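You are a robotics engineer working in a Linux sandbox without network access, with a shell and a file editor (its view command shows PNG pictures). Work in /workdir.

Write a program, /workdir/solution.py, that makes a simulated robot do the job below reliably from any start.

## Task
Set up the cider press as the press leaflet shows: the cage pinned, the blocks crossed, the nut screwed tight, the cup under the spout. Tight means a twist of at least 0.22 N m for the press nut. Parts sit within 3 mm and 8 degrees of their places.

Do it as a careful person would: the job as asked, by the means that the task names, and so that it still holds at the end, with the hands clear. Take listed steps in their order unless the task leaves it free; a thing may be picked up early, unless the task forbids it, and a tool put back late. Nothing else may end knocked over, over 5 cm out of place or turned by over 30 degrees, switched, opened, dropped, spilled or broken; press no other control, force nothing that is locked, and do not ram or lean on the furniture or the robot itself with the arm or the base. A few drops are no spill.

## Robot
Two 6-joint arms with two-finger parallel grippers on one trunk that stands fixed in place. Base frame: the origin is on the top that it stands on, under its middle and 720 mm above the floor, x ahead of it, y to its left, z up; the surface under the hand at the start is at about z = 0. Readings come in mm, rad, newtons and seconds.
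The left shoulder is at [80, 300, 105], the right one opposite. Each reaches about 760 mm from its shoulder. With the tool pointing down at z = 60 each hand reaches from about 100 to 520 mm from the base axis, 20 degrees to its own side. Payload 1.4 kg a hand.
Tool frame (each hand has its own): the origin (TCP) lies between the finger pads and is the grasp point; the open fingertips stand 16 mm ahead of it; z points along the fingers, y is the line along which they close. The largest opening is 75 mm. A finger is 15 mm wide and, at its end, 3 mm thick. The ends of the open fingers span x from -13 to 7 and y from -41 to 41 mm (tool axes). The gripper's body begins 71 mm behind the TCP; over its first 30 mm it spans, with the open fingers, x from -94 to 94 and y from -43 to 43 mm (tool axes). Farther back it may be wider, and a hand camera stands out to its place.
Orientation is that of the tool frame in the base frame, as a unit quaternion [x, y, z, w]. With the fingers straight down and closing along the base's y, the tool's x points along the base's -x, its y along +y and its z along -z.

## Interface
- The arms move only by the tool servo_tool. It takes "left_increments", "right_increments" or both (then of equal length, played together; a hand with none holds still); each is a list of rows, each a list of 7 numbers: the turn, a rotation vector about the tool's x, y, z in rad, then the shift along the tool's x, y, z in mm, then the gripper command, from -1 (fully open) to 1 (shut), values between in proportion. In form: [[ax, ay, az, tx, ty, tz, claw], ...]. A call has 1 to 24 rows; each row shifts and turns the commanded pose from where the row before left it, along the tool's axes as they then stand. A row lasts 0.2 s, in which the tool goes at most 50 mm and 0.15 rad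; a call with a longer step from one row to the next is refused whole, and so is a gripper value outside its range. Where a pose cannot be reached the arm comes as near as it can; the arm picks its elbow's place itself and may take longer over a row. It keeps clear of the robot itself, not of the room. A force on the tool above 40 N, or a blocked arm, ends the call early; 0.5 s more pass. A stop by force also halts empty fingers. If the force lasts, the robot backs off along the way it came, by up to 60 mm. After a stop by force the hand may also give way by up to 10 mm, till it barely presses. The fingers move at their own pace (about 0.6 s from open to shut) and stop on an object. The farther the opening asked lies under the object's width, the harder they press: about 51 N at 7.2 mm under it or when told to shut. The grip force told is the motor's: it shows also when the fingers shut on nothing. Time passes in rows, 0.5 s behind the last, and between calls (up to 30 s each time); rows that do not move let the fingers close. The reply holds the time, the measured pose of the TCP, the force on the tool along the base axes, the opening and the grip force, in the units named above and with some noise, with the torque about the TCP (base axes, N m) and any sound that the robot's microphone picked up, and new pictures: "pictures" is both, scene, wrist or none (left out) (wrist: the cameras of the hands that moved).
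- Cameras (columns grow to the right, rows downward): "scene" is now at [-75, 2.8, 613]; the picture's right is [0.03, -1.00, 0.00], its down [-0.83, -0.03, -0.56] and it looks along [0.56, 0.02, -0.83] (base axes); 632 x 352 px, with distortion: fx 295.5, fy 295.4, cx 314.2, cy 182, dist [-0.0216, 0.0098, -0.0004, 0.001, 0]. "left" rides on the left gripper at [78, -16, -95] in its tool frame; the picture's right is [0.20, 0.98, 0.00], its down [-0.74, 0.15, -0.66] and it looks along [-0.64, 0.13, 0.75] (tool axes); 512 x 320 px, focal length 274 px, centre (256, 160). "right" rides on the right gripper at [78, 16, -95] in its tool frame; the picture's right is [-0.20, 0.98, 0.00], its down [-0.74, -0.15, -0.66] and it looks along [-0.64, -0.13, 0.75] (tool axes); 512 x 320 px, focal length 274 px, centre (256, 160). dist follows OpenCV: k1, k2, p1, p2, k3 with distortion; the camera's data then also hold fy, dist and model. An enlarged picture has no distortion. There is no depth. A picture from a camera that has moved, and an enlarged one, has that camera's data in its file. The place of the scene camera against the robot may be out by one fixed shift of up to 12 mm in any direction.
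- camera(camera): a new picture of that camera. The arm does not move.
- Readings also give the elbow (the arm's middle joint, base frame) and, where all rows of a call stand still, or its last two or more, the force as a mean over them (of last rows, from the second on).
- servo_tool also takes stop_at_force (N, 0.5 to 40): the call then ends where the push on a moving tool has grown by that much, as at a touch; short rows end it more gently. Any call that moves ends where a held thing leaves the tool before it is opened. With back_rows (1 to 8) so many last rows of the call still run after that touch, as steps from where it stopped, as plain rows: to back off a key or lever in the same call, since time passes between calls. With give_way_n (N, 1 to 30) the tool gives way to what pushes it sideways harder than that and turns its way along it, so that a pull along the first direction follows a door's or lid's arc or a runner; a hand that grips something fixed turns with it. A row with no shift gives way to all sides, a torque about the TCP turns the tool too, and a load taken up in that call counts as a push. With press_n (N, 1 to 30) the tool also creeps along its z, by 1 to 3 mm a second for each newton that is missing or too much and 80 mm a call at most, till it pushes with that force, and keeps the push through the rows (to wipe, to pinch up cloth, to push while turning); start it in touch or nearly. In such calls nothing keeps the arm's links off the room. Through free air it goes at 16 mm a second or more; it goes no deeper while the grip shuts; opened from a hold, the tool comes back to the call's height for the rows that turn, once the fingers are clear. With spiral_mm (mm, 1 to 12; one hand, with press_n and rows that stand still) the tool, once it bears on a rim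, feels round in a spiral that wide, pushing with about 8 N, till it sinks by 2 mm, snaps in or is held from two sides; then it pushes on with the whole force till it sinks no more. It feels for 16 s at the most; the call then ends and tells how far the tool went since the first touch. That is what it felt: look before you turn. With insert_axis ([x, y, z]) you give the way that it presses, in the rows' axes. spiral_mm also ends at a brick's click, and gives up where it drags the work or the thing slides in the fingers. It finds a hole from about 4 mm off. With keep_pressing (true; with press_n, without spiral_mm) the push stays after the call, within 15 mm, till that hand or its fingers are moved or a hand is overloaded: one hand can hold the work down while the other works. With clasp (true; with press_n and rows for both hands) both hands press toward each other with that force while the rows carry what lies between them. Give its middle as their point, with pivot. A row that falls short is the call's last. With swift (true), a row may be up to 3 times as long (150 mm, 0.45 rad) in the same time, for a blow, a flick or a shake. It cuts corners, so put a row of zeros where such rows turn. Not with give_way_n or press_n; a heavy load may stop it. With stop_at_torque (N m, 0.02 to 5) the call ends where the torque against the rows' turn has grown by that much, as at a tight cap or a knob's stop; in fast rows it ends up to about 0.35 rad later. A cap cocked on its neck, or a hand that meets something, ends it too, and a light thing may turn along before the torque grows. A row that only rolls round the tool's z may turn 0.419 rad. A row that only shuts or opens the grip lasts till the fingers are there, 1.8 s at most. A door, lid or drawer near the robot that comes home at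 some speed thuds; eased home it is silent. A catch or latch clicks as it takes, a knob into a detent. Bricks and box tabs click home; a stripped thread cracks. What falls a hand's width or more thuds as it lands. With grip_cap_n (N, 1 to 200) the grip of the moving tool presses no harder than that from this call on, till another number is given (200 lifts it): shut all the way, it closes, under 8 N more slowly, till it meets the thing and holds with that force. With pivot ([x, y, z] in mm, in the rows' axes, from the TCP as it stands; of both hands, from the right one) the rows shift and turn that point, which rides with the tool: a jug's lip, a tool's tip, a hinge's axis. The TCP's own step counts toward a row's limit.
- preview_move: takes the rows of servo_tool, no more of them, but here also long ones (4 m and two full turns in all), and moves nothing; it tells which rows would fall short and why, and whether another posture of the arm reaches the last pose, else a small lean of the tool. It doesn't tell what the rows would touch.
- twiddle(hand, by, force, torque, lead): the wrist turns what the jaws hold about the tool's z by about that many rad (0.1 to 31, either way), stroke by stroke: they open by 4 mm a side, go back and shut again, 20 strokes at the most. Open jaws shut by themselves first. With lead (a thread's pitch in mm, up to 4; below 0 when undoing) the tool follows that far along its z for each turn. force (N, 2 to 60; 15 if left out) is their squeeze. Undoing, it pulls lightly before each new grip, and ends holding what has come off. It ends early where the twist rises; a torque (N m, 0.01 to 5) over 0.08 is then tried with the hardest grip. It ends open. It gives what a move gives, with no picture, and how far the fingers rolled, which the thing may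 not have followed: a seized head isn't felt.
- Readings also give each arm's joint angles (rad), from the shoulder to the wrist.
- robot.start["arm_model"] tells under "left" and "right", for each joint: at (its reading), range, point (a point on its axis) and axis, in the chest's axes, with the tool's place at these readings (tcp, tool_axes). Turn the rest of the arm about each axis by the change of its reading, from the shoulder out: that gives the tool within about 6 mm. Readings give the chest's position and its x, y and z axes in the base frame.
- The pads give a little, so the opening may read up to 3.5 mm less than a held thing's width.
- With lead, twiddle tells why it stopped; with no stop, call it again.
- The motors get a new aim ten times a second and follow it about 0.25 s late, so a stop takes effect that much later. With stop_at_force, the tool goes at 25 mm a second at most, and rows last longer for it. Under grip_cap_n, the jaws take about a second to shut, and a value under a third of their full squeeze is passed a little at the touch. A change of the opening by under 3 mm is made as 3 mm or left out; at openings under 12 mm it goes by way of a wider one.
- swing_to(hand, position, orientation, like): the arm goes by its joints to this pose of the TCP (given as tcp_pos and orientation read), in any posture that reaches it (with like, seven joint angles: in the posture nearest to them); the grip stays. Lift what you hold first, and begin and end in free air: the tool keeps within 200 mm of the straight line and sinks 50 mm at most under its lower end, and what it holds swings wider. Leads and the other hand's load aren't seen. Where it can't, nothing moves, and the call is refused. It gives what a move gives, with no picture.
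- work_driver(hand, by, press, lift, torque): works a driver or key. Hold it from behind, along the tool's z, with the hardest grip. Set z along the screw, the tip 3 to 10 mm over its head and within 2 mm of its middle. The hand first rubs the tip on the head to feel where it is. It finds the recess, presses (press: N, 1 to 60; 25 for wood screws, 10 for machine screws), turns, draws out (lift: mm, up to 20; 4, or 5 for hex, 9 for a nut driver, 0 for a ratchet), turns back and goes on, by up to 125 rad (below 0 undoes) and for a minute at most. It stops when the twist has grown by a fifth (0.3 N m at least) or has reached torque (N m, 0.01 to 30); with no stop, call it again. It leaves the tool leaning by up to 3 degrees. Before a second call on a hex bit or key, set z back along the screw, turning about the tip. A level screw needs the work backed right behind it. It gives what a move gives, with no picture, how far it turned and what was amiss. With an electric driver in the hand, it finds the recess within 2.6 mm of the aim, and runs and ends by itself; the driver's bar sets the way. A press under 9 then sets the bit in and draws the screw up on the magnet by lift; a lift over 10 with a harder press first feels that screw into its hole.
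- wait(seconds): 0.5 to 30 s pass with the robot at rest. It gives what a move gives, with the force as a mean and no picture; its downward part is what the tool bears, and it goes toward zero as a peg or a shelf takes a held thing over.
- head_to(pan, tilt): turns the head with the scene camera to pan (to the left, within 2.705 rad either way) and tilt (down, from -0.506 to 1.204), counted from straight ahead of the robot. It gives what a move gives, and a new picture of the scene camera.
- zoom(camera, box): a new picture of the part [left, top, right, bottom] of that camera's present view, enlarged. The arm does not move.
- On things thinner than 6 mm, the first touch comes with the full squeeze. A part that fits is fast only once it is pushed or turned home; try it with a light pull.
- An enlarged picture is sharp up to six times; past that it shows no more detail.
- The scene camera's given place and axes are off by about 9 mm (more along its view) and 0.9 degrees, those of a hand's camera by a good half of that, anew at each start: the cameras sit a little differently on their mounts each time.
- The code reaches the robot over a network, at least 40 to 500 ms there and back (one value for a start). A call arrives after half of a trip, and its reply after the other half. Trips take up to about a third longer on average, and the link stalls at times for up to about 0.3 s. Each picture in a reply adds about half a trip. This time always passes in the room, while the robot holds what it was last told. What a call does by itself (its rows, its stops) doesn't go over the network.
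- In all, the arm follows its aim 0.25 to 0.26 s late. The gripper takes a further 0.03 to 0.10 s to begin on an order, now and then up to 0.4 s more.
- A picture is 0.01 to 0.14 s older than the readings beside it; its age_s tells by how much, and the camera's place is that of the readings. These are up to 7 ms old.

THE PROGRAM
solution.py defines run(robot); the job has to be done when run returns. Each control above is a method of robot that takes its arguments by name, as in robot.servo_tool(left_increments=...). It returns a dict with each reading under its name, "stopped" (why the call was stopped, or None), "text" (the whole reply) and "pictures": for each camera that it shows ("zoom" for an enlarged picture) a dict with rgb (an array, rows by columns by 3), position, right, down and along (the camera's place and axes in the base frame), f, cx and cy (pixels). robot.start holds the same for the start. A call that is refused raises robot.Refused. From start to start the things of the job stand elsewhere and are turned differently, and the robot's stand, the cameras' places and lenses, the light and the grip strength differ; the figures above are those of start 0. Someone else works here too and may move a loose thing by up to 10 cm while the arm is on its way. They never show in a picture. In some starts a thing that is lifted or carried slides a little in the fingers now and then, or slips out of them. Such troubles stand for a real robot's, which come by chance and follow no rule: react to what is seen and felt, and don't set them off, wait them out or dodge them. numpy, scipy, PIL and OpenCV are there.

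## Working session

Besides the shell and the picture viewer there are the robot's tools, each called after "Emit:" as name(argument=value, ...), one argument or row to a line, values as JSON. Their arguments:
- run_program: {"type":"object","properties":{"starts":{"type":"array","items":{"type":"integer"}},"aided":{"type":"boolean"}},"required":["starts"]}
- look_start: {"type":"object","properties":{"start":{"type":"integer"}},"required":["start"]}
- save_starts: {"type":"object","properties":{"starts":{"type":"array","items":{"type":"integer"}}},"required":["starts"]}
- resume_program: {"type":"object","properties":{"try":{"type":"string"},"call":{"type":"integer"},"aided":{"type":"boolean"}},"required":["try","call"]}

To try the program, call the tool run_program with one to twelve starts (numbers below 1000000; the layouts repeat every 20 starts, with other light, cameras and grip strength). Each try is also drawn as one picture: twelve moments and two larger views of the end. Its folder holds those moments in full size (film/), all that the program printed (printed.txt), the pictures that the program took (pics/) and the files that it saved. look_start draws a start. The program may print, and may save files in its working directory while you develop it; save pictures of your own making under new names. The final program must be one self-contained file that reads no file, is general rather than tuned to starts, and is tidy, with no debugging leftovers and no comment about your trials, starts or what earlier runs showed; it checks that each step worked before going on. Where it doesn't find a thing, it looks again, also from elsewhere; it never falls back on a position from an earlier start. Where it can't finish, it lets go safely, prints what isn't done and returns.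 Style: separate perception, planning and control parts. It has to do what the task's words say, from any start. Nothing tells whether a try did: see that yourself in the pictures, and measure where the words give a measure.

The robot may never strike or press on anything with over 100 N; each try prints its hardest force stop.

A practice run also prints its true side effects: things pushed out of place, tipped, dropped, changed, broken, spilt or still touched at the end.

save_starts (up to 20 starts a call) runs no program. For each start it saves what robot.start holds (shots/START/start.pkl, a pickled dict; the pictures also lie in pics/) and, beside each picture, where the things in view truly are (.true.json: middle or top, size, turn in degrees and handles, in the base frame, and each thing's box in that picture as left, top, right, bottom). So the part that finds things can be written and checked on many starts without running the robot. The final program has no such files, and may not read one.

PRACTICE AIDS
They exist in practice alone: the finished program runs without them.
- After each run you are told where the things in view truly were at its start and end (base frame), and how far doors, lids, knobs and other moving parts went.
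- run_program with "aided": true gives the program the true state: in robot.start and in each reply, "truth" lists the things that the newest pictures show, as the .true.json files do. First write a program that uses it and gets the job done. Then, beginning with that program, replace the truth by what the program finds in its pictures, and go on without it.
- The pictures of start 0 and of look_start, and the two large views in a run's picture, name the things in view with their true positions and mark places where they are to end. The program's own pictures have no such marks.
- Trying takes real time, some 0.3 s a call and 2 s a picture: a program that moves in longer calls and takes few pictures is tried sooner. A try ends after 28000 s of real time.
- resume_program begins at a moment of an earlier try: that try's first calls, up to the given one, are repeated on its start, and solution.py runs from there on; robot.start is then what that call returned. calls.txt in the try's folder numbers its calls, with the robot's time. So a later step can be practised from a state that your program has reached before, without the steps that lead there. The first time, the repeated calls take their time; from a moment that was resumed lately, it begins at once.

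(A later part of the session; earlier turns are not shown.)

```bash
cd /workdir && cat src/c_vision.py src/d_search.py
```

```text
# ======================================================================================
# Perception: edges of shapes in pictures
# ======================================================================================

class Picture:
    """A picture without distortion, as smoothed channels of brightness, redness and yellowness."""

    def __init__(self, data, camera):
        self.camera, self.rgb = camera, np.asarray(data["rgb"])
        self.f, self.middle = float(data["f"]), np.array([data["cx"], data["cy"]], float) - 0.5
        self.height, self.width = self.rgb.shape[:2]
        u, _, v = np.linalg.svd(np.array([data["right"], data["down"], data["along"]], float).T)
        self.told = pose(data["position"], u @ v)
        logs = np.log(cv2.GaussianBlur(self.rgb.astype(np.float32), (0, 0), 0.7) + 25)
        self.channels = cv2.transform(logs, np.array([[0.35, 0.45, 0.2], [1.5, -1.5, 0], [0, 1, -1]], np.float32))

    def project(self, eye, points):
        local = (np.asarray(points, float) - eye[:3, 3]) @ eye[:3, :3]
        depth = np.maximum(local[..., 2], 1.0)
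        return local[..., :2] / depth[..., None] * self.f + self.middle, depth

    def rays(self, eye, pixels):
        flat = (np.asarray(pixels, float) - self.middle) / self.f
        return np.concatenate([flat, np.ones(flat.shape[:-1] + (1,))], -1) @ eye[:3, :3].T

    def holds(self, pixels, border=2):
        return ((pixels > border) & (pixels < [self.width - 1 - border, self.height - 1 - border])).all(-1)

    def steps_across(self, pixels, normals, looks, reach):
        """Edge strength (0 to 1) at each whole pixel of offset along the normals, and the exact offsets."""
        across = np.arange(-reach - 3, reach + 4)
        tangents = normals[:, ::-1] * [1, -1]
        strip = 0
        for side in (-1.5, 0, 1.5):
            at = (pixels + side * tangents)[:, None] + across[None, :, None] * normals[:, None]
            strip = strip + cv2.remap(self.channels, at.astype(np.float32), None, cv2.INTER_LINEAR,
                                      borderMode=cv2.BORDER_REPLICATE) / 3
        step = strip[:, 2:] - strip[:, :-2]
        size = np.sqrt((step ** 2).sum(-1))
        wrong = ((looks == DARK)[:, None] & (step[..., 0] < 0)) | ((looks == RED)[:, None] & (step[..., 1] > 0))
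        size = np.where(wrong, 0.2 * size, size)
        before, here, after = size[:, 1:-3], size[:, 2:-2], size[:, 3:-1]
        sharp = np.maximum(here - 0.25 * (size[:, :-4] + size[:, 4:]), 0) ** 2
        strength = np.where((here >= before) & (here > after), sharp / (sharp + 0.045 ** 2), 0) * (0.75 + 0.25 * here / (here + 0.3))
        return strength, across[3:-3] + 0.5 * (before - after) / np.minimum(before - 2 * here + after, -1e-6).clip(max=-1e-6)


def merged_picture(parts):
    """One picture from enlarged parts of the same view; later parts cover earlier ones."""
    f = max(part["f"] for part in parts)
    base, grow = parts[0], f / parts[0]["f"]
    size = np.round(np.array(base["rgb"].shape[1::-1]) * grow).astype(int)
    middle = np.array([base["cx"], base["cy"]]) * grow
    rgb = np.zeros((size[1], size[0], 3), np.uint8)
    for part in parts:
        scale = f / part["f"]
        corner = middle - 0.5 - scale * (np.array([part["cx"], part["cy"]]) - 0.5)
        cv2.warpAffine(np.ascontiguousarray(part["rgb"]), np.column_stack([scale * np.eye(2), corner]), tuple(size),
                       rgb, cv2.INTER_CUBIC, cv2.BORDER_TRANSPARENT)
    return Picture({**base, "rgb": rgb, "f": f, "cx": middle[0], "cy": middle[1]}, "scene")


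def shown_edges(shape, eye_at):
    """Which edges face an eye at this place in the shape's frame, and which are outlines."""
    toward = unit(eye_at - (shape.a + shape.b) / 2)
    facing1, facing2 = (toward * shape.n1).sum(1), (toward * shape.n2).sum(1)
    outline = (facing1 > 0) != (facing2 > 0)
    return np.nonzero(outline | (~shape.smooth & (np.minimum(facing1, facing2) > 0.08)))[0], outline


class Samples:
    """Points along the edges of a shape that a picture should show."""

    def __init__(self, shape, T, picture, eye, blockers=(), most=260):
        eye_local = apply(inv(T), eye[:3, 3])
        shown, outline = shown_edges(shape, eye_local)
        (a, depth_a), (b, depth_b) = (picture.project(eye, apply(T, p[shown])) for p in (shape.a, shape.b))
        ahead = np.minimum(depth_a, depth_b) > 15
        outside = ((np.maximum(a, b) < 0) | (np.minimum(a, b) > [picture.width, picture.height])).any(1)
        lengths = np.linalg.norm(b - a, axis=1) * ahead
        whole, lengths = lengths.sum(), lengths * ~outside
        self.spacing = max(3.0, lengths.sum() / (1.6 * most))
        k, share = spread_over(lengths, self.spacing)
        index = shown[k]
        local = shape.a[index] + share[:, None] * (shape.b - shape.a)[index]
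        points = apply(T, local)
        pixels, depth = picture.project(eye, points)
        outward = (shape.n1 + shape.n2)[index]
        keep = picture.holds(pixels)
        self.framed = keep.sum() * self.spacing / max(whole, 1.0)
        keep[keep] = ~shape.solids.hide(local[keep], eye_local, -0.6)
        self.in_view = keep.sum()
        for solids, margin in blockers:
            keep[keep] = ~solids.hide(points[keep], eye[:3, 3], margin)
        normals = unit((b - a)[k][:, ::-1] * [1, -1])
        beyond = picture.project(eye, apply(T, local + 0.2 * outward))[0] - pixels
        normals *= np.where((beyond * normals).sum(1) < 0, -1, 1)[:, None]
        self.index, self.share, self.local, self.points = index[keep], share[keep], local[keep], points[keep]
        self.pixels, self.depth, self.normals = pixels[keep], depth[keep], normals[keep]
        self.outline = outline[self.index]
        self.look = np.where(self.outline, shape.look[self.index], PLAIN)
        self.weight = shape.weight[self.index] * np.where(self.outline, 1, 0.6)
        self.scale = picture.f / self.depth
        flat = (self.pixels - picture.middle) / picture.f
        pull = np.column_stack([self.normals, -(self.normals * flat).sum(1)]) * self.scale[:, None] @ eye[:3, :3].T
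        self.jacobian = np.hstack([pull, np.cross(self.points, pull)])

    def __len__(self):
        return len(self.index)

    def tint(self, picture):
        """The usual step of each channel from outside the outline to inside it."""
        spots, across = self.pixels[self.outline], (self.scale[:, None] * self.normals)[self.outline]
        if not len(spots):
            return np.zeros(3)
        inside, outside = (cv2.remap(picture.channels, at[None].astype(np.float32), None, cv2.INTER_LINEAR)[0]
                           for at in (spots - 3 * across, spots + 10 * across))
        return np.median(inside - outside, axis=0)


def edge_maps(channels, spread, floor=0.05):
    """Eight maps, one for each direction of the edge normal, of how near such an edge lies."""
    gx, gy = (cv2.Sobel(channels, cv2.CV_32F, *d, scale=0.25) for d in ((1, 0), (0, 1)))
    xx, yy, xy = (gx * gx).sum(-1), (gy * gy).sum(-1), (gx * gy).sum(-1)
    size, angle = np.sqrt(xx + yy), 0.5 * np.arctan2(2 * xy, xx - yy)
    sharp = np.maximum(size - cv2.GaussianBlur(size, (0, 0), 2.5), 0) ** 2
    strength = sharp / (sharp + (floor / 2) ** 2)
    sector = np.round(angle * 16 / np.pi).astype(np.int8) % 16
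    kernel = cv2.getStructuringElement(cv2.MORPH_ELLIPSE, (2 * spread + 1,) * 2)
    maps = []
    for k in range(8):
        share = np.roll(np.array([1, 0.9, 0.35] + [0] * 11 + [0.35, 0.9], np.float32), 2 * k)
        near = cv2.GaussianBlur(cv2.dilate(strength * share[sector], kernel), (0, 0), 0.7 * spread)
        maps.append(near - 0.5 * cv2.blur(near, (10 * spread + 1,) * 2))
    return maps


def sectors(normals):
    return np.round(np.arctan2(normals[:, 1], normals[:, 0]) * 8 / np.pi).astype(int) % 8


def peaks(score, count, apart):
    """The best few maxima of a map as (value, column, row)."""
    score, found = score.copy(), []
    for _ in range(count):
        _, value, _, (x, y) = cv2.minMaxLoc(score)
        found.append((value, x, y))
        cv2.circle(score, (x, y), apart, -9, -1)
    return found


def likely_shifts(picture, samples, shift_cov, slack):
    """Shifts in the picture that lay the samples on edges; `slack` is the misfit left after shifting."""
    shrink = float(np.clip(slack / 1.5, 1, 4))
    reach = int(min(3.2 * math.sqrt(np.linalg.eigvalsh(shift_cov)[1]), 260) / shrink) + 2
    spots = samples.pixels / shrink
    corner = np.floor(spots.min(0)) - reach
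    size = (np.ceil(spots.max(0)) - corner).astype(int) + reach + 2
    source = picture.channels if shrink < 1.3 else cv2.GaussianBlur(picture.channels, (0, 0), 0.4 * shrink)
    patch = cv2.warpAffine(source, np.array([[shrink, 0, corner[0] * shrink], [0, shrink, corner[1] * shrink]]),
                           tuple(size), flags=cv2.WARP_INVERSE_MAP | cv2.INTER_LINEAR, borderMode=cv2.BORDER_REPLICATE)
    maps, span = edge_maps(patch, 1 if slack < 1.5 else 2), 2 * reach + 1
    score = np.zeros((span, span), np.float32)
    for (x, y), k, weight in zip(np.round(spots - corner).astype(int) - reach, sectors(samples.normals), samples.weight):
        score += weight * maps[k][y:y + span, x:x + span]
    shifts = np.stack(np.meshgrid(*[np.arange(-reach, reach + 1) * shrink] * 2), -1)
    far = ((shifts @ np.linalg.inv(shift_cov)) * shifts).sum(-1)
    best = peaks((score / samples.weight.sum() - 0.004 * far).astype(np.float32), 3, 4)
    return [shifts[y, x] for value, x, y in best if value >= best[0][0] - 0.08]


class Fit:
    """Where a picture shows a shape. Twists are the shape's, against the eye, in the shape's own axes."""

    SCATTER = np.vstack([np.zeros(6), np.random.default_rng(0).normal(size=(39, 6))])

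    def __init__(self, shape, T, picture, eye, cov, blockers=(), shifts=True):
        self.shape, self.prior, self.picture, self.eye, self.blockers = shape, T, picture, eye, blockers
        self.cov, self.stiffness = cov, np.linalg.inv(cov + 1e-10 * np.eye(6))
        self.pose, self.twist, self.match, self.seen, self.score = T, np.zeros(6), 0.0, 0.0, -1.0
        self.samples = samples = Samples(shape, T, picture, eye, blockers)
        if len(samples) < 10:
            return
        starts = self.starts(samples) if shifts else [(np.zeros(6), cov)]
        tries = [self.refine(start, spread, 40) for start, spread in starts]
        tries = [t for t in tries if t]
        result = max(tries, key=lambda t: t["score"]) if tries else None
        for reach in (5, 3):
            result = result and self.refine(result["twist"], result["cov"] * 30, 8 if reach > 3 else 1, reach)
        if result:
            self.__dict__.update(result)

    def starts(self, samples):
        J = samples.jacobian @ adjoint(self.prior)
        if np.sqrt(((J @ self.cov) * J).sum(1)).mean() < 3.5:
            return [(np.zeros(6), self.cov)]
        middle, step = samples.local.mean(0), np.diag([0.1] * 3 + [0.001] * 3)
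        here = self.picture.project(self.eye, apply(self.prior, middle))[0]
        A = np.array([(self.picture.project(self.eye, apply(moved(self.prior, d), middle))[0] - here) / d.sum()
                      for d in step]).T
        shift_cov = A @ self.cov @ A.T + 4 * np.eye(2)
        gain = self.cov @ A.T @ np.linalg.inv(shift_cov)
        left = self.cov - gain @ A @ self.cov
        slack = math.sqrt(max(((J @ left) * J).sum(1).mean() - 3.5, 0.5))
        return [(gain @ shift, left) for shift in likely_shifts(self.picture, samples, shift_cov, slack)]

    def refine(self, start, spread, count, reach=None):
        """Draws `count` scattered guesses onto the nearest edges and keeps the best."""
        T = moved(self.prior, start)
        samples = Samples(self.shape, T, self.picture, self.eye, self.blockers)
        if len(samples) < 10:
            return None
        J = samples.jacobian @ adjoint(T)
        values, vectors = np.linalg.eigh(spread)
        guesses = self.SCATTER[:count] @ (vectors * np.sqrt(values.clip(0))).T
        sigma = np.sqrt(((J @ spread) * J).sum(1).mean())
        reach = reach or int(np.clip(3 * sigma + 2, 4, 36))
        strength, offset = self.picture.steps_across(samples.pixels, samples.normals, samples.look, reach)
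        order = np.argsort(-strength, axis=1)[:, :2 + reach // 5]
        strength, offset = (np.take_along_axis(v, order, 1).astype(np.float32) for v in (strength, offset))
        noise = np.hypot(0.45, 0.22 * samples.scale)
        trust = samples.weight * np.minimum(samples.spacing / samples.scale / 6, 1) / noise ** 2
        outer = (J[:, :, None] * J[:, None]).reshape(-1, 36)
        for widening in np.geomspace(max(reach / 6, 0.8), 0.3, 7 if count > 1 else 4):
            width = np.hypot(widening, 1.5 * noise).astype(np.float32)
            miss = (offset - (guesses @ J.T).astype(np.float32)[..., None]) / width[:, None]
            pull = strength ** 2 * np.exp(-0.5 * miss ** 2)
            total = pull.sum(-1)
            weight = trust * total / (total + 0.3)
            information = (weight @ outer).reshape(-1, 6, 6)
            drive = (weight * (pull * offset).sum(-1) / (total + 1e-9)) @ J
            guesses = np.linalg.solve(information + self.stiffness, (drive - self.stiffness @ start)[..., None])[..., 0]
        miss = (offset - (guesses @ J.T)[..., None]) / (2 * noise[:, None])
        hit = (strength * np.exp(-0.5 * miss ** 2)).max(-1)
        match = hit @ samples.weight / samples.weight.sum()
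        far = (((start + guesses) @ self.stiffness) * (start + guesses)).sum(1)
        score = match - 0.003 * far
        k = score.argmax()
        found = moved(T, guesses[k])
        return {"pose": found, "twist": twist_between(self.prior, found), "match": match[k], "score": score[k],
                "far": far[k], "information": information[k], "drive": drive[k] + information[k] @ start,
                "cov": np.linalg.inv(information[k] + self.stiffness), "samples": samples, "hit": hit[k],
                "seen": len(samples) / max(samples.in_view, 1)}


def mark_shows(kind, T, picture, eye, blockers):
    """How strongly the edges that tell a kind from its look-alikes show at this pose."""
    samples = Samples(kind.mark, T, picture, eye, [(kind.shape.solids.at(T), -0.8), *blockers], most=80)
    if len(samples) < 6:
        return 0.35
    strength = picture.steps_across(samples.pixels, samples.normals, samples.look, 1 + int(samples.scale.mean()))[0]
    return strength.max(1) @ samples.weight / samples.weight.sum()


# ======================================================================================
# Perception: searching the table for a shape
# ======================================================================================

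TEMPLATE_POINTS, EDGE_LEVELS = 42, 6


@functools.lru_cache(None)
def template(shape, direction):
    """Points on the edges that show from a direction, about the shape's centre, and the edges' directions."""
    toward = unit(direction)
    eye_at = shape.centre + 700 * toward
    shown, outline = shown_edges(shape, eye_at)
    along = (shape.b - shape.a)[shown]
    lengths = np.linalg.norm(np.cross(along, toward), axis=1) * (shape.weight * np.where(outline, 1, 0.6))[shown]
    k, share = spread_over(lengths, lengths.sum() / 160)
    points = shape.a[shown[k]] + share[:, None] * along[k]
    seen = np.nonzero(~shape.solids.hide(points, eye_at, -0.6))[0]
    chosen = seen[np.linspace(0, len(seen) - 1, TEMPLATE_POINTS).astype(int)]
    return points[chosen] - shape.centre, along[k[chosen]]


class TopView:
    """A picture's edges, laid on level planes over a box of a floor; arrays are indexed by x, then y."""

    def __init__(self, picture, eye, box, cell, contrast, floor):
        self.picture, self.eye, self.cell, self.box, self.floor = picture, eye, cell, np.array(box, float), floor
        self.eye_at = eye[:3, 3] - floor * UP
        self.cells = ((self.box[1] - self.box[0]) / cell).astype(int) + 1
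        self.rim = 52 if cell < 4 else 40
        corner, size = self.box[0] - self.rim * cell, self.cells + 2 * self.rim
        heights = np.arange(0, min(45 * cell, 0.55 * self.eye_at[2]) + cell, cell)
        spots = corner + cell * np.arange(size.max())[:, None]
        spots = [self.eye_at[:2] + (spots - self.eye_at[:2]) * self.eye_at[2] / (self.eye_at[2] - z) for z in heights]
        ends = np.array([s[n, [0, 1]] for s in (spots[0], spots[-1]) for n in (0, size - 1)])
        origin, fine = np.maximum(ends.min(0), corner - 200), cell / 2
        self.size = tuple(((np.minimum(ends.max(0), corner + size * cell + 200) - origin) / fine).astype(int)[::-1])
        self.index = [[np.round((s[:size[a], a] - origin[a]) / fine).astype(int) for a in (0, 1)] for s in spots]
        lens = np.array([[picture.f, 0, picture.middle[0]], [0, picture.f, picture.middle[1]], [0, 0, 1]])
        self.to_picture = lens @ eye[:3, :3].T @ np.column_stack([[0, fine, 0], [fine, 0, 0], [*origin, 0] - self.eye_at])
        blur = 0.3 * fine * picture.f / norm([*self.box.mean(0), 0] - self.eye_at)
        flat = self.flattened(cv2.GaussianBlur(picture.channels, (0, 0), blur), cv2.BORDER_REPLICATE)
        maps = [np.clip(m * EDGE_LEVELS / 0.85 + 1.2, 0, EDGE_LEVELS).astype(np.uint8) for m in edge_maps(flat, 2, contrast)]
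        self.layers = np.array([[m.take(i, 0, mode="clip").take(k, 1, mode="clip") for m in maps] for i, k in self.index])

    def flattened(self, image, border):
        return cv2.warpPerspective(image, self.to_picture, self.size, borderMode=border,
                                   flags=cv2.WARP_INVERSE_MAP | cv2.INTER_LINEAR)

    def erase(self, solids):
        """Lets what these solids cover in the picture count neither for nor against a shape."""
        free = np.ones((self.picture.height, self.picture.width), np.uint8)
        for pixels, depth in zip(*self.picture.project(self.eye, solids.corners)):
            if depth.min() > 20:
                outline = cv2.convexHull(pixels.astype(np.int32))
                cv2.fillConvexPoly(free, outline, 0)
                cv2.polylines(free, [outline], True, 0, 5)
        free = self.flattened(free, cv2.BORDER_CONSTANT)
        for layer, (i, k) in zip(self.layers, self.index):
            keep = free.take(i, 0, mode="clip").take(k, 1, mode="clip")
            layer *= keep
            layer += 2 - 2 * keep

    def search(self, shape, turns, count):
        """The likeliest few poses of a shape that touches the floor in one of these orientations."""
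        heights = [-((shape.hull - shape.centre) @ R[2]).min() for R in turns]
        tiles = np.ceil(self.cells * self.cell / max(0.42 * self.eye_at[2], 100)).astype(int)
        cuts = [np.linspace(0, cells, n + 1).astype(int) for cells, n in zip(self.cells, tiles)]
        found = []
        for (i0, i1), (k0, k1) in itertools.product(*(zip(c, c[1:]) for c in cuts)):
            windows = np.lib.stride_tricks.sliding_window_view(self.layers, (i1 - i0, k1 - k0), (2, 3))
            middle = self.box[0] + self.cell * np.array([i0 + i1, k0 + k1]) / 2
            for R, z in zip(turns, heights):
                toward = unit(self.eye_at - [*middle, z])
                points, along = (v @ R.T for v in template(shape, tuple(np.round(4 * toward @ R))))
                along = along[:, :2] - along[:, 2:] * toward[:2] / toward[2]
                i, k = np.round(points[:, :2] / self.cell).astype(int).clip(-self.rim, self.rim).T + self.rim
                layer = np.round((points[:, 2] + z) / self.cell).astype(int).clip(0, len(windows) - 1)
                score = windows[layer, sectors(along * [1, -1]), i + i0, k + k0].sum(0, dtype=np.uint8)
                for value, k, i in peaks(score, 1 if len(turns) > 3 else 3, 4):
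                    found.append((value, np.array([*(self.box[0] + self.cell * np.array([i + i0, k + k0])), z]), R))
        poses = []
        for _, centre, R in sorted(found, key=lambda f: -f[0])[:60 * count]:
            T = pose(centre + self.floor * UP - R @ shape.centre, R)
            moves = [np.linalg.norm(apply(T - other, shape.hull), axis=1).max() for other in poses]
            if min(moves, default=np.inf) > 0.17 * shape.radius + 8 and sum(m < shape.radius for m in moves) < 3:
                poses.append(T)
            if len(poses) == count:
                break
        return poses


@functools.lru_cache(None)
def orientations(kind, tilted):
    """The ways that a thing of this kind may stand: level, or tilted by a board's edge."""
    fineness = kind.cell * (3.2 if tilted else 2.2) / kind.shape.levers[2]
    count = math.ceil(2 * np.pi / kind.folds / fineness) if kind.folds else 1
    yaws = [rz(2 * np.pi * n / count / max(kind.folds, 1)) for n in range(count)]
    if not tilted:
        return [R for R in yaws if kind is not LEAFLET or R[0, 0] > 0.5]
    rings = round(kind.lean / max(0.14, 5 / kind.shape.radius))
    return [rot(kind.lean * ring / (rings + 0.3) * rz(a)[0]) @ R for ring in range(1, rings + 1)
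            for a in np.arange(6 * ring) * np.pi / (3 * ring) for R in yaws]


@functools.lru_cache(None)
def fallen_orientations(kind):
    """The ways that a thing of this kind may lie after a fall."""
    count = math.ceil(2 * np.pi * kind.shape.radius / (2.6 * kind.cell))
    leans = [np.eye(3)] + [rot(0.22 * rz(a)[0]) for a in np.arange(4) * np.pi / 2]
    return [rz(2 * np.pi * n / count) @ lean @ facing_down(down) for down in kind.falls for lean in leans for n in range(count)]


def variances(shift, turn):
    return np.diag(np.concatenate([np.broadcast_to(shift, 3), np.broadcast_to(turn, 3)]) ** 2.0)


def about(centre, cov):
    """The covariance of a pose's twist, from that of a twist about a point of it."""
    A = adjoint(pose(centre))
    return A @ cov @ A.T


def sighting_cov(shape, T, eye, across, along, turn):
    """A covariance that is wide along the line of sight."""
    ray = unit(apply(inv(T), eye[:3, 3]) - shape.centre)
    cov = variances(across, turn)
    cov[:3, :3] += along ** 2 * np.outer(ray, ray)
    return about(shape.centre, cov)


class Finder:
    """Searches one picture for things that lie within a box, on floors at these heights."""

    def __init__(self, picture, eye, box, blockers, floors=(0,)):
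        self.picture, self.eye, self.box, self.floors = picture, eye, box, floors
        self.blockers, self.views = list(blockers), {}

    def view(self, kind, floor):
        key = (kind.cell, kind.contrast, floor)
        if key not in self.views:
            self.views[key] = TopView(self.picture, self.eye, self.box, *key)
            self.views[key].erase(Solids.joined([solids for solids, _ in self.blockers]))
        return self.views[key]

    def explain(self, solids):
        self.blockers.append((solids, -0.3))
        for view in self.views.values():
            view.erase(solids)

    def fit(self, kind, T):
        """The fit near a pose, with its evidence: the match, lowered where little shows or the colour is wrong."""
        turn = 0.02 + 3.5 / kind.shape.radius if kind in PARTS else [0.01, 0.01, 0.03]
        cov = sighting_cov(kind.shape, T, self.eye, 3 if kind in PARTS else 5, 12, turn)
        fit = Fit(kind.shape, T, self.picture, self.eye, cov, self.blockers, shifts=False)
        fit.evidence = fit.score * min(1.0, 0.5 + 0.75 * fit.seen * min(1.0, fit.samples.framed + 0.3))
        if fit.match and kind.colour and not kind.colour(*fit.samples.tint(self.picture)):
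            fit.evidence *= 0.7
        if kind.lean:
            fit.evidence -= min(0.07 * (tilt(fit.pose) / kind.lean) ** 2, 0.08)
        return fit

    def mark(self, kind, T):
        return mark_shows(kind, T, self.picture, self.eye, self.blockers)

    def best(self, kind, known, tilted, fallen):
        """The best fit of a kind, apart from those at the known places."""
        fit = self.best_of(kind, known, orientations(kind, False))
        if tilted and kind.lean and fit.evidence < 0.68:
            fit = max(fit, self.best_of(kind, known, orientations(kind, True)), key=lambda f: f.evidence)
        fits = [fit]
        if fallen and kind.falls:
            fits.append(self.best_of(kind, known, fallen_orientations(kind)))
        elif kind in BOARDS:
            fits += [self.fit(kind, fit.pose @ pose(R=rz(n * np.pi / 2))) for n in (1, 2, 3)]
        elif kind is PRESS:
            turned = [fit.pose @ pose(R=rz(a)) for a in np.radians(np.arange(0, 360, 2))]
            fits = [self.fit(kind, max(turned, key=lambda T: self.mark(kind, T)))]
        return max(fits, key=lambda f: f.evidence)

    def best_of(self, kind, known, turns):
        count = 14 if kind in BOARDS or len(turns) > 300 else 7
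        fits = [self.fit(kind, T) for floor in self.floors for T in self.view(kind, floor).search(kind.shape, turns, count)]
        for fit, place in itertools.product(fits, known):
            centre = apply(fit.pose, kind.shape.centre)
            if norm(np.cross(unit(centre - self.eye[:3, 3]), place - centre)) < 14:
                fit.evidence = 0.0
        return max(fits, key=lambda f: f.evidence)
```

```bash
cd /workdir && cat dev/fake.py dev/fake1.py dev/perc.py; echo ------; cat dev/ops8.py | head -60; cat dev/common.py build.py; cat tmp/layouts.txt | head -24
```

```text
import sys; sys.path.insert(0,'/workdir/dev')
from common import *
load_src('z', globals())
np.set_printoptions(precision=2, suppress=True, linewidth=170)
BY={k.name:k for k in KINDS}
class Refused(Exception): pass
class Fake:
    Refused=Refused
    def __init__(s,sid):
        s.start=pickle.load(open(f'/workdir/shots/{sid}/start.pkl','rb')); s.T={h:read_pose(s.start,h) for h in SIDE}; s.gap={h:75. for h in SIDE}; s.clock=0; s.width=0; s.calls=0; s.pics=0; s.least=99
    def servo_tool(s,left_increments=None,right_increments=None,**kw):
        for h,rows in (('left',left_increments),('right',right_increments)):
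            if not rows: continue
            assert 1<=len(rows)<=24,len(rows)
            for r in rows:
                assert norm(r[:3])<=0.15 and norm(r[3:6])<=50,r
                s.T[h]=moved(s.T[h],np.array(r[3:6]+r[:3])); q=inverse(h,s.T[h]); assert joint_room(q)>-0.01,(h,q)
                s.gap[h]=max(37.5*(1-r[6]),s.width if r[6]==1 else 0)
            s.clock+=0.2*len(rows)
        s.clock+=0.55; s.calls+=1; out={'stopped':None,'clock':s.clock}
        for h in SIDE: out.update({h+'_tcp_pos':s.T[h][:3,3],h+'_orientation':Rotation.from_matrix(s.T[h][:3,:3]).as_quat(),h+'_finger_gap':s.gap[h],h+'_joint angles':np.insert(inverse(h,s.T[h]),2,0)})
        return out
def setup(sid):
    R=Fake(sid); J=Job(R); W=J.world; V=J.watcher
    def survey():
        if W.things: return
        for n,T in pickle.load(open(f'/workdir/tmp/lay{sid}.pkl','rb')): W.add(BY[n],T)
        for t in W.things:
            if t.kind in PARTS:
                pts=apply(W.pose(t),t.shape.skin); W.filter.value[t]=shifted(W.pose(t),-UP*(pts[:,2]-W.ground(pts).clip(max=17 if t.kind is PLATE else 10)).min())
        V.unseen=V.unseen[:0]
    def pic(*a): R.pics+=1; return True
    def observe(p,focus=(),most=0): W.filter.cov*=0.3; return list(focus)
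    V.survey=survey; V.aim_head=V.hand_picture=V.scene_picture=V.table_picture=pic; V.calibrate=lambda p:0; V.observe=observe
    g=J.arms.grasp
    def grasp(hand,thing,grip,cap): R.width=grip.width; g(hand,thing,grip,cap)
    J.arms.grasp=grasp; u=J.arms.unload
    def unload(hand): R.width=0; u(hand)
    J.arms.unload=unload
    return R,J
if __name__=='__main__':
    note=lambda *a,**k:0
    exec(open('/workdir/dev/exp8.py').read().split('def main')[0])
    for sid in map(int,sys.argv[1:]):
        R,J=setup(sid); t=time.time(); J.run(); print(sid,'clock %.0f calls %d pics %d cpu %.0f'%(R.clock,R.calls,R.pics,time.time()-t))
from fake import *
import fake
fake.note=lambda *a,**k:0
exec(open('/workdir/dev/exp8.py').read().split('def main')[0],fake.__dict__)
R,J=setup(int(sys.argv[1])); W=J.world; r0=J.planner.route
def lim(hand,q,load):
    F=link_frames(hand,q); P={'grip':gripper_solids(hand,round(W.gap[hand])).at(F[-1]),'arm':Solids.joined([l.at(f) for l,f in zip(LINKS[1:],F[1:])])}
    if load: P['load']=load.shape.solids.at(F[-1]@W.filter.value[load])
    O=[(t.kind.name[:4],W.solids(t)) for t in W.things if not t.hand]+[('room',ROOM)]
    return '%.0f %s-%s'%min((p.gap_to(o),n,m) for n,p in P.items() for m,o in O)
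def route(hand,goal,load=None):
    try: return r0(hand,goal,load)
    except Trouble:
        for nm,q in (('start',W.joints(hand)),('goal',goal)): print(nm,q,[lim(hand,raised(hand,q,a),load) for a in (0,15,30,45,60,100,150)])
        raise
J.planner.route=route; J.run()
"""perc.py RUN [from to] [show calls..]: replays a try's perception with the present source and compares it with the truth"""
from show import *
from replay import Replay
import cv2
BY={k.name:k for k in KINDS}; NAME={k:n for n,k in TRUE.items()}
CENTRE.update({'press':np.array([-12.0,0,104.5]),'nut':np.array([0,0,13.]),'cup':np.array([0,0,19.]),'pin':np.array([0,0,35.]),'washer':np.array([0,0,5.]),'plate':np.array([0,0,6.]),'block':np.array([0,0,11.])})
def true_of(truth,kind,c):
    ts=[t for t in truth if t['name']==NAME.get(kind)]
    return min(ts,key=lambda t:norm(np.array(t['centre'])-c),default=None)
def overlay(W,P,sc=2,things=None,eye=None):
    im=cv2.resize(P.rgb[:,:,::-1],None,fx=sc,fy=sc,interpolation=cv2.INTER_CUBIC); im=np.clip((im/255.)**0.6*280,0,255).astype('u1')
    th=things or [(t.shape,W.pose(t)) for t in W.things if not t.lost]; eye=W.eye(P) if eye is None else eye
    rb=Watcher.robot_blockers(type('o',(),{'world':W}),P) if W else []
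    if W and P.camera!='scene': th.append((fingers_shape(W.gap[P.camera]),W.tool(P.camera)))
    for k,(sh,T) in enumerate(th):
        own=isinstance(sh,Group)
        s=Samples(sh,T,P,eye,[(o.solids.at(X),-0.3) for o,X in th if X is not T]+([] if own else rb),most=130)
        for p in s.pixels: cv2.circle(im,tuple(np.round((p+0.5)*sc*4-2).astype(int)),4,(255,255,0) if own else (0,255,0),-1,cv2.LINE_AA,2)
    return im
def montage(ims,cols,out='/workdir/tmp/m.png'):
    H=max(i.shape[0] for i in ims);Wd=max(i.shape[1] for i in ims)
    ims=[cv2.copyMakeBorder(i,0,H-i.shape[0],0,Wd-i.shape[1],0) for i in ims]
    while len(ims)%cols: ims.append(np.zeros_like(ims[0]))
    cv2.imwrite(out,np.vstack([np.hstack(ims[i:i+cols]) for i in range(0,len(ims),cols)]))
def replay(run,upto=10**9,each=None):
    R=Replay(run); f=f'/workdir/runs/{run}/ops.pkl'
    OPS=pickle.load(open(f,'rb')) if os.path.exists(f) else [e for e in R.EV if 'op' in e]
    W=World(R.start); V=Watcher(R,W); S=type('S',(),{})(); S.W,S.V,S.R,S.truth,S.P=W,V,R,{},None
    def thing(d):
        ts=[t for t in W.things if t.kind.name==d[0] and t.hand==d[2]]
        t=min(ts,key=lambda t:norm(W.centre(t)-d[1]),default=None)
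        return t if t and norm(W.centre(t)-d[1])<45 else None
    zooms=[]; V.table_picture=lambda: merged_picture(zooms[-7:])
    for i,(n,kw,r) in enumerate(R.LOG):
        if i>upto: break
        if 'refused' in r: continue
        if i and 'clock' in r: W.take(r)
        S.i,S.reply=i,r
        if n in('camera','zoom','head_to'):
            c,d=list(R.reply(i)['pictures'].items())[0]
            if n=='head_to': V.scene=d
            elif n=='zoom': zooms=zooms[-7:]+[d]; S.P=Picture(d,'scene')
            else: S.P=Picture(d,c); W.take_picture(S.P)
        ops=[o for o in OPS if o['call']==i]
        for o in ops:
            t=thing(o['thing']) if 'thing' in o else None; S.focus=[]
            if o['op']=='observe': S.focus=[t for t in map(thing,o['focus']) if t]; S.shown=V.observe(S.P,S.focus,o['most'])
            elif o['op']=='calibrate': V.calibrate(S.P)
            elif o['op']=='survey': V.survey()
            elif o['op']=='search': V.search(S.P,o['box'])
            elif t is None: print(i,'no thing for',o['op'],o.get('thing'))
            elif o['op']=='turn_frame': W.turn_frame(t,min(spins(t.kind),key=lambda s:norm(rotvec((inv(W.pose(t)@s)@o['pose'])[:3,:3]))))
            elif o['op']=='attach': W.attach(t,o['hand'],o['tool'])
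            elif o['op']=='detach': W.detach(t)
            if each: each(S,o)
        if each and not ops and n in('camera','zoom'): S.focus=[]; each(S,{'op':'picture'})
    return S
def errors(S,ts):
    out=[]
    for t in ts:
        T=S.W.pose(t); c=apply(T,CENTRE[t.kind.name]); tr=true_of(S.reply.get('truth',[]),t.kind,c)
        if tr: out.append('%s%s%s %s t%.0f/%d'%(t.kind.name[:4],'*'*bool(t.hand),'' if t in S.shown else '?',c-tr['centre'],np.degrees(tilt(T)),tr['tilt']))
    return ' | '.join(out)
if __name__=='__main__':
    run=sys.argv[1]; a,b=map(int,sys.argv[2:4]); show=list(map(int,sys.argv[4:])); ims=[]
    def each(S,o):
        if a<=S.i and o['op']=='observe' and S.focus: print(S.i,S.P.camera[0],errors(S,S.focus))
        if S.i in show and o['op'] in('observe','picture'):
            ims.append(overlay(S.W,S.P,float(os.environ.get('SC',1.25)))); cv2.putText(ims[-1],str(S.i),(3,16),0,0.6,(0,255,255),2)
    replay(run,b,each)
    if ims: montage(ims,int(os.environ.get('COLS',2)))
------
"""makes ops.pkl for run 008 by replaying its own solution"""
import sys; sys.path.insert(0,'/workdir/dev')
from replay import Replay, Ended
import pickle, numpy as np, os
run=sys.argv[1]; g={}; exec(open(f'/workdir/runs/{run}/solution.py').read(),g)
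R=Replay(run); OPS=[]; job=g['Job'](R); W=job.world; g['STATE']['job']=job; g['note']=lambda *a,**k:0
def who(t): return (t.kind.name,W.centre(t),t.hand)
depth=[0]
def wrap(cls,name,make,after=False):
    inner=getattr(cls,name)
    def outer(self,*a,**k):
        top=not depth[0]; d=make(*a,**k) if top else None; depth[0]+=1
        try: r=inner(self,*a,**k)
        finally: depth[0]-=1
        if top: OPS.append(dict(op=name,call=R.i,**d)); 
        if top and name=='turn_frame': OPS[-1]['pose']=W.pose(a[0])
        return r
    setattr(cls,name,outer)
wrap(g['Watcher'],'observe',lambda p,focus=(),most=5:dict(focus=[who(t) for t in focus],most=most))
wrap(g['Watcher'],'calibrate',lambda p:{}); wrap(g['Watcher'],'survey',lambda:{}); wrap(g['Watcher'],'search',lambda p,box:dict(box=box))
wrap(g['World'],'turn_frame',lambda t,s:dict(thing=who(t))); wrap(g['World'],'detach',lambda t:dict(thing=who(t)))
inner=g['Arms'].grasp
def grasp(self,hand,thing,grip,cap):
    d=who(thing); inner(self,hand,thing,grip,cap); OPS.append(dict(op='attach',call=R.i,thing=d,hand=hand,tool=grip.tool))
g['Arms'].grasp=grasp
try: g['main'](job)
except Ended as e: print(run,'ended',e,len(R.LOG))
pickle.dump(OPS,open(f'/workdir/runs/{run}/ops.pkl','wb')); print(run,R.i,len(R.LOG),len(OPS))
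import sys, pickle, time, json, glob, os
_src = os.path.join(os.path.dirname(os.path.abspath(__file__)), '..', 'src')
def load_src(upto='z', g=None):
    for f in sorted(glob.glob(_src + '/*.py')):
        if os.path.basename(f)[0] <= upto: exec(compile(open(f).read(), f, 'exec'), g)
def tour(run):
    import cv2
    log = pickle.load(open(f'/workdir/runs/{run}/log.pkl', 'rb')); out = {}; last = None; prev = None
    for e in log:
        if 'right_tcp_pos' in e and 'left_tcp_pos' in e: prev = last; last = e
        if 'pic' in e:
            d = dict(e['pic']); d['rgb'] = cv2.imread(f"/workdir/runs/{run}/im_{e['name']}.png")[:, :, ::-1].copy()
            d['cam'] = e['cam']; d['r'] = last; d['prev'] = prev; out[e['name']] = d
    return out
"""build.py [addon.py ...]: joins src/*.py (and, for practice, add-ons) into solution.py"""
import glob, sys
text = "".join(open(f).read() for f in sorted(glob.glob("/workdir/src/*.py")))
for f in sys.argv[1:]:
    text += "\n\n" + open(f).read()
compile(text, "solution.py", "exec")
open("/workdir/solution.py", "w").write(text)
print(len(text.splitlines()), "lines")
-- 0
   cage board [281.0, 328.0, 22.0] [300.0, 250.0, 44.0] -89.0 0 [0.0, 44.0] 
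   half-moon lid [153.0, -481.0, 26.0] [125.0, 61.0, 31.0] 26.0 0 [10.0, 41.0] 
   half-moon lid [327.0, -427.0, 26.0] [125.0, 61.0, 31.0] -88.0 0 [10.0, 41.0] 
   high-eyed cage half [301.0, 314.0, 53.0] [84.0, 190.0, 85.0] -89.0 0 [10.0, 95.0] 
   locking pin [188.0, 216.0, 45.0] [17.0, 17.0, 70.0] -89.0 0 [10.0, 80.0] 
   locking pin [243.0, 217.0, 45.0] [17.0, 17.0, 70.0] -89.0 0 [10.0, 80.0] 
   low-eyed cage half [358.0, 504.0, 49.0] [84.0, 190.0, 85.0] -34.0 7 [-5.0, 104.0] 
   press leaflet [545.0, -390.0, 133.0] [420.0, 193.0, 265.0] -90.0 0 [0.0, 265.0] 
   press nut [482.0, -119.0, 13.0] [80.0, 32.0, 26.0] -110.0 0 [0.0, 26.0] 
   pressing block [223.0, -289.0, 21.0] [88.0, 22.0, 22.0] -88.0 0 [10.0, 32.0] 
   pressing block [275.0, -288.0, 21.0] [88.0, 22.0, 22.0] -88.0 0 [10.0, 32.0] 
   pressing block [327.0, -286.0, 21.0] [88.0, 22.0, 22.0] -88.0 0 [10.0, 32.0] 
   pressing block [409.0, -103.0, 11.0] [88.0, 22.0, 22.0] 102.0 0 [0.0, 22.0] 
   tasting cup [504.0, 74.0, 19.0] [56.0, 53.0, 38.0] -32.0 0 [0.0, 38.0] 
   thrust plate [396.0, -284.0, 23.0] [48.0, 90.0, 12.0] 2.0 0 [17.0, 29.0] 
   thrust washer [133.0, 113.0, 5.0] [36.0, 36.0, 10.0] 117.0 0 [0.0, 10.0] 
-- 1
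   cage board [335.0, 272.0, 22.0] [300.0, 250.0, 44.0] -88.0 0 [0.0, 44.0] 
   cider press [280.0, -155.0, 104.0] [202.0, 226.0, 209.0] -90.0 0 [0.0, 209.0] 
   half-moon lid [286.0, -493.0, 26.0] [125.0, 61.0, 31.0] -87.0 0 [10.0, 41.0] 
   half-moon lid [381.0, -488.0, 26.0] [125.0, 61.0, 31.0] -87.0 0 [10.0, 41.0] 
   high-eyed cage half [355.0, 259.0, 53.0] [84.0, 190.0, 85.0] -88.0 0 [10.0, 95.0] 
   locking pin [244.0, 159.0, 45.0] [17.0, 17.0, 70.0] -88.0 0 [10.0, 80.0] 
```

```bash
cd /workdir && ls runs/008_start13 runs/008_start13/film start0/pics; cat dev/show.py dev/replay.py; ls runs/005_start7 | head -30
```

```text
runs/008_start13:
calls.txt
film
film.png
log.pkl
ops.pkl
pics
printed.txt
solution.py

runs/008_start13/film:
00_0s.png
01_34s.png
02_60s.png
03_78s.png
04_99s.png
05_127s.png
06_164s.png
07_206s.png
08_260s.png
09_307s.png
10_385s.png
11_460s.png

start0/pics:
000_left.json
000_left.png
000_right.json
000_right.png
000_scene.json
000_scene.png
"""show.py RUN [from to]: lists the calls and events of a recorded try"""
import sys; sys.path.insert(0,'/workdir/dev')
from common import *
load_src('z', globals())
from dims import KINDS as TK
np.set_printoptions(precision=1, suppress=True, linewidth=170)
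TRUE={'low-eyed cage half':LOW_HALF,'high-eyed cage half':HIGH_HALF,'locking pin':PIN,'half-moon lid':LID,'pressing block':BLOCK,'thrust plate':PLATE,'thrust washer':WASHER,'tasting cup':CUP,'press nut':NUT,'cider press':PRESS}
CENTRE={k.name:np.array(TK[n][1],float) for n,k in TRUE.items() if n in TK}
def load(run): return pickle.load(open(f'/workdir/runs/{run}/log.pkl','rb'))
def line(i,c):
    name,kw,r=c; s='%3d %-6s'%(i,name[:6])
    for h in SIDE:
        if h+'_increments' in kw and 'refused' not in r:
            R=np.array(kw[h+'_increments']); s+=' t%.0f %s n%d d%.1f -> %s F%s gap %.1f'%(r['clock'],h[0],len(R),norm(R[:,3:6].sum(0)),np.array(r[h+'_tcp_pos']),np.array(r[h+'_ft_force']).round(0),r[h+'_finger_gap'])
    s+=' '.join(' %s=%s'%(k,v) for k,v in kw.items() if 'incr' not in k and k!='box')
    if r.get('stopped'): s+=' STOP '+r['stopped'][:110]
    if 'refused' in r: s+=' REFUSED '+r['refused']
    if r.get('text'): s+=' '.join(l for l in r['text'].split('\n') if 'sound' in l or 'heard' in l)
    return s
if __name__=='__main__':
    LOG,EV=load(sys.argv[1]); a,b=(int(v) for v in sys.argv[2:4]) if len(sys.argv)>3 else (0,-1)
    for i,c in enumerate(LOG):
        if a<=i<=b: print(line(i,c))
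        for e in EV:
            if e['call']==i and (e['tag'][0]=='!' or e['tag'][0]=='>' and e['tag'] not in('>observe','>let_go','>survey')) and (b<0 or a<=i<=b): print('   ',i,e['tag'],e.get('label',''),end='' if b<0 else '\n')
"""Replays a recorded try offline: Replay(run) is a robot that gives the recorded replies."""
import sys; sys.path.insert(0,'/workdir/dev')
from common import *
import cv2
class Ended(Exception): pass
def pic_files(run):
    LOG,EV=pickle.load(open(f'/workdir/runs/{run}/log.pkl','rb')); files=sorted(glob.glob(f'/workdir/runs/{run}/pics/*.png'),key=lambda f:int(os.path.basename(f).split('_')[0])); out={}; k=0
    for i,(n,kw,r) in enumerate(LOG):
        P=r.get('pictures',{})
        for f in files[k:k+len(P)]:
            c=os.path.basename(f)[:-4].split('_')[1]; assert c in P,(i,f); out[i,c]=f
        k+=len(P)
    return LOG,EV,out
class Replay:
    class Refused(Exception): pass
    def __init__(s,run,upto=10**9):
        s.LOG,s.EV,s.files=pic_files(run); s.i=0; s.upto=upto; s.start=s.reply(0)
    def reply(s,i):
        r=dict(s.LOG[i][2]); r['pictures']={c:{**p,'rgb':cv2.imread(s.files[i,c])[:,:,::-1].copy()} for c,p in r.get('pictures',{}).items()}; r.setdefault('text',''); return r
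    def __getattr__(s,name):
        def call(**kw):
            if s.i+1>=min(len(s.LOG),s.upto+1) or s.LOG[s.i+1][0]!=name: raise Ended((s.i,name))
            s.i+=1
            if 'refused' in s.LOG[s.i][2]: raise s.Refused(s.LOG[s.i][2]['refused'])
            return s.reply(s.i)
        return call
if __name__=='__main__':
    # replay.py RUN cols scale calls...: montage with the estimate (after that picture) drawn in
    load_src('z',globals()); import numpy as np
    run=sys.argv[1]; R=Replay(run); cols=int(sys.argv[2]); sc=float(sys.argv[3]); BY={k.name:k for k in KINDS}; ims=[]
    W=World(R.start)
    for i in map(int,sys.argv[4:]):
        r=R.reply(i); c,d=list(r['pictures'].items())[0]; P=Picture(d,'scene' if c=='zoom' else c)
        e=[e for e in R.EV if e['call']==i and e['tag']=='<observe' and 'eye' in e]
        im=cv2.resize(P.rgb[:,:,::-1],None,fx=sc,fy=sc,interpolation=cv2.INTER_CUBIC); im=np.clip((im/255.)**0.7*270,0,255).astype('u1')
        if e:
            th=[(BY[n].shape,T) for n,T,h,l in e[0]['things'] if not l]
            for sh,T in th:
                s=Samples(sh,T,P,e[0]['eye'],[(o.solids.at(X),-0.3) for o,X in th if X is not T],most=250)
                for p in s.pixels: cv2.circle(im,tuple(np.round((p+0.5)*sc*4-2).astype(int)),3,(0,255,0),-1,cv2.LINE_AA,2)
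        cv2.putText(im,str(i),(3,16),0,0.6,(0,255,255),2); ims.append(im)
    H=max(i.shape[0] for i in ims);Wd=max(i.shape[1] for i in ims)
    ims=[cv2.copyMakeBorder(i,0,H-i.shape[0],0,Wd-i.shape[1],0) for i in ims]
    while len(ims)%cols: ims.append(np.zeros_like(ims[0]))
    cv2.imwrite('/workdir/tmp/m.png',np.vstack([np.hstack(ims[i:i+cols]) for i in range(0,len(ims),cols)]))
calls.txt
film
film.png
im_la.png
im_la_0.png
im_la_1.png
im_la_2.png
im_lb.png
im_lb_0.png
im_lb_1.png
im_lb_2.png
im_lb_3.png
im_lb_4.png
im_lb_5.png
im_lb_6.png
log.pkl
pics
printed.txt
solution.py
```

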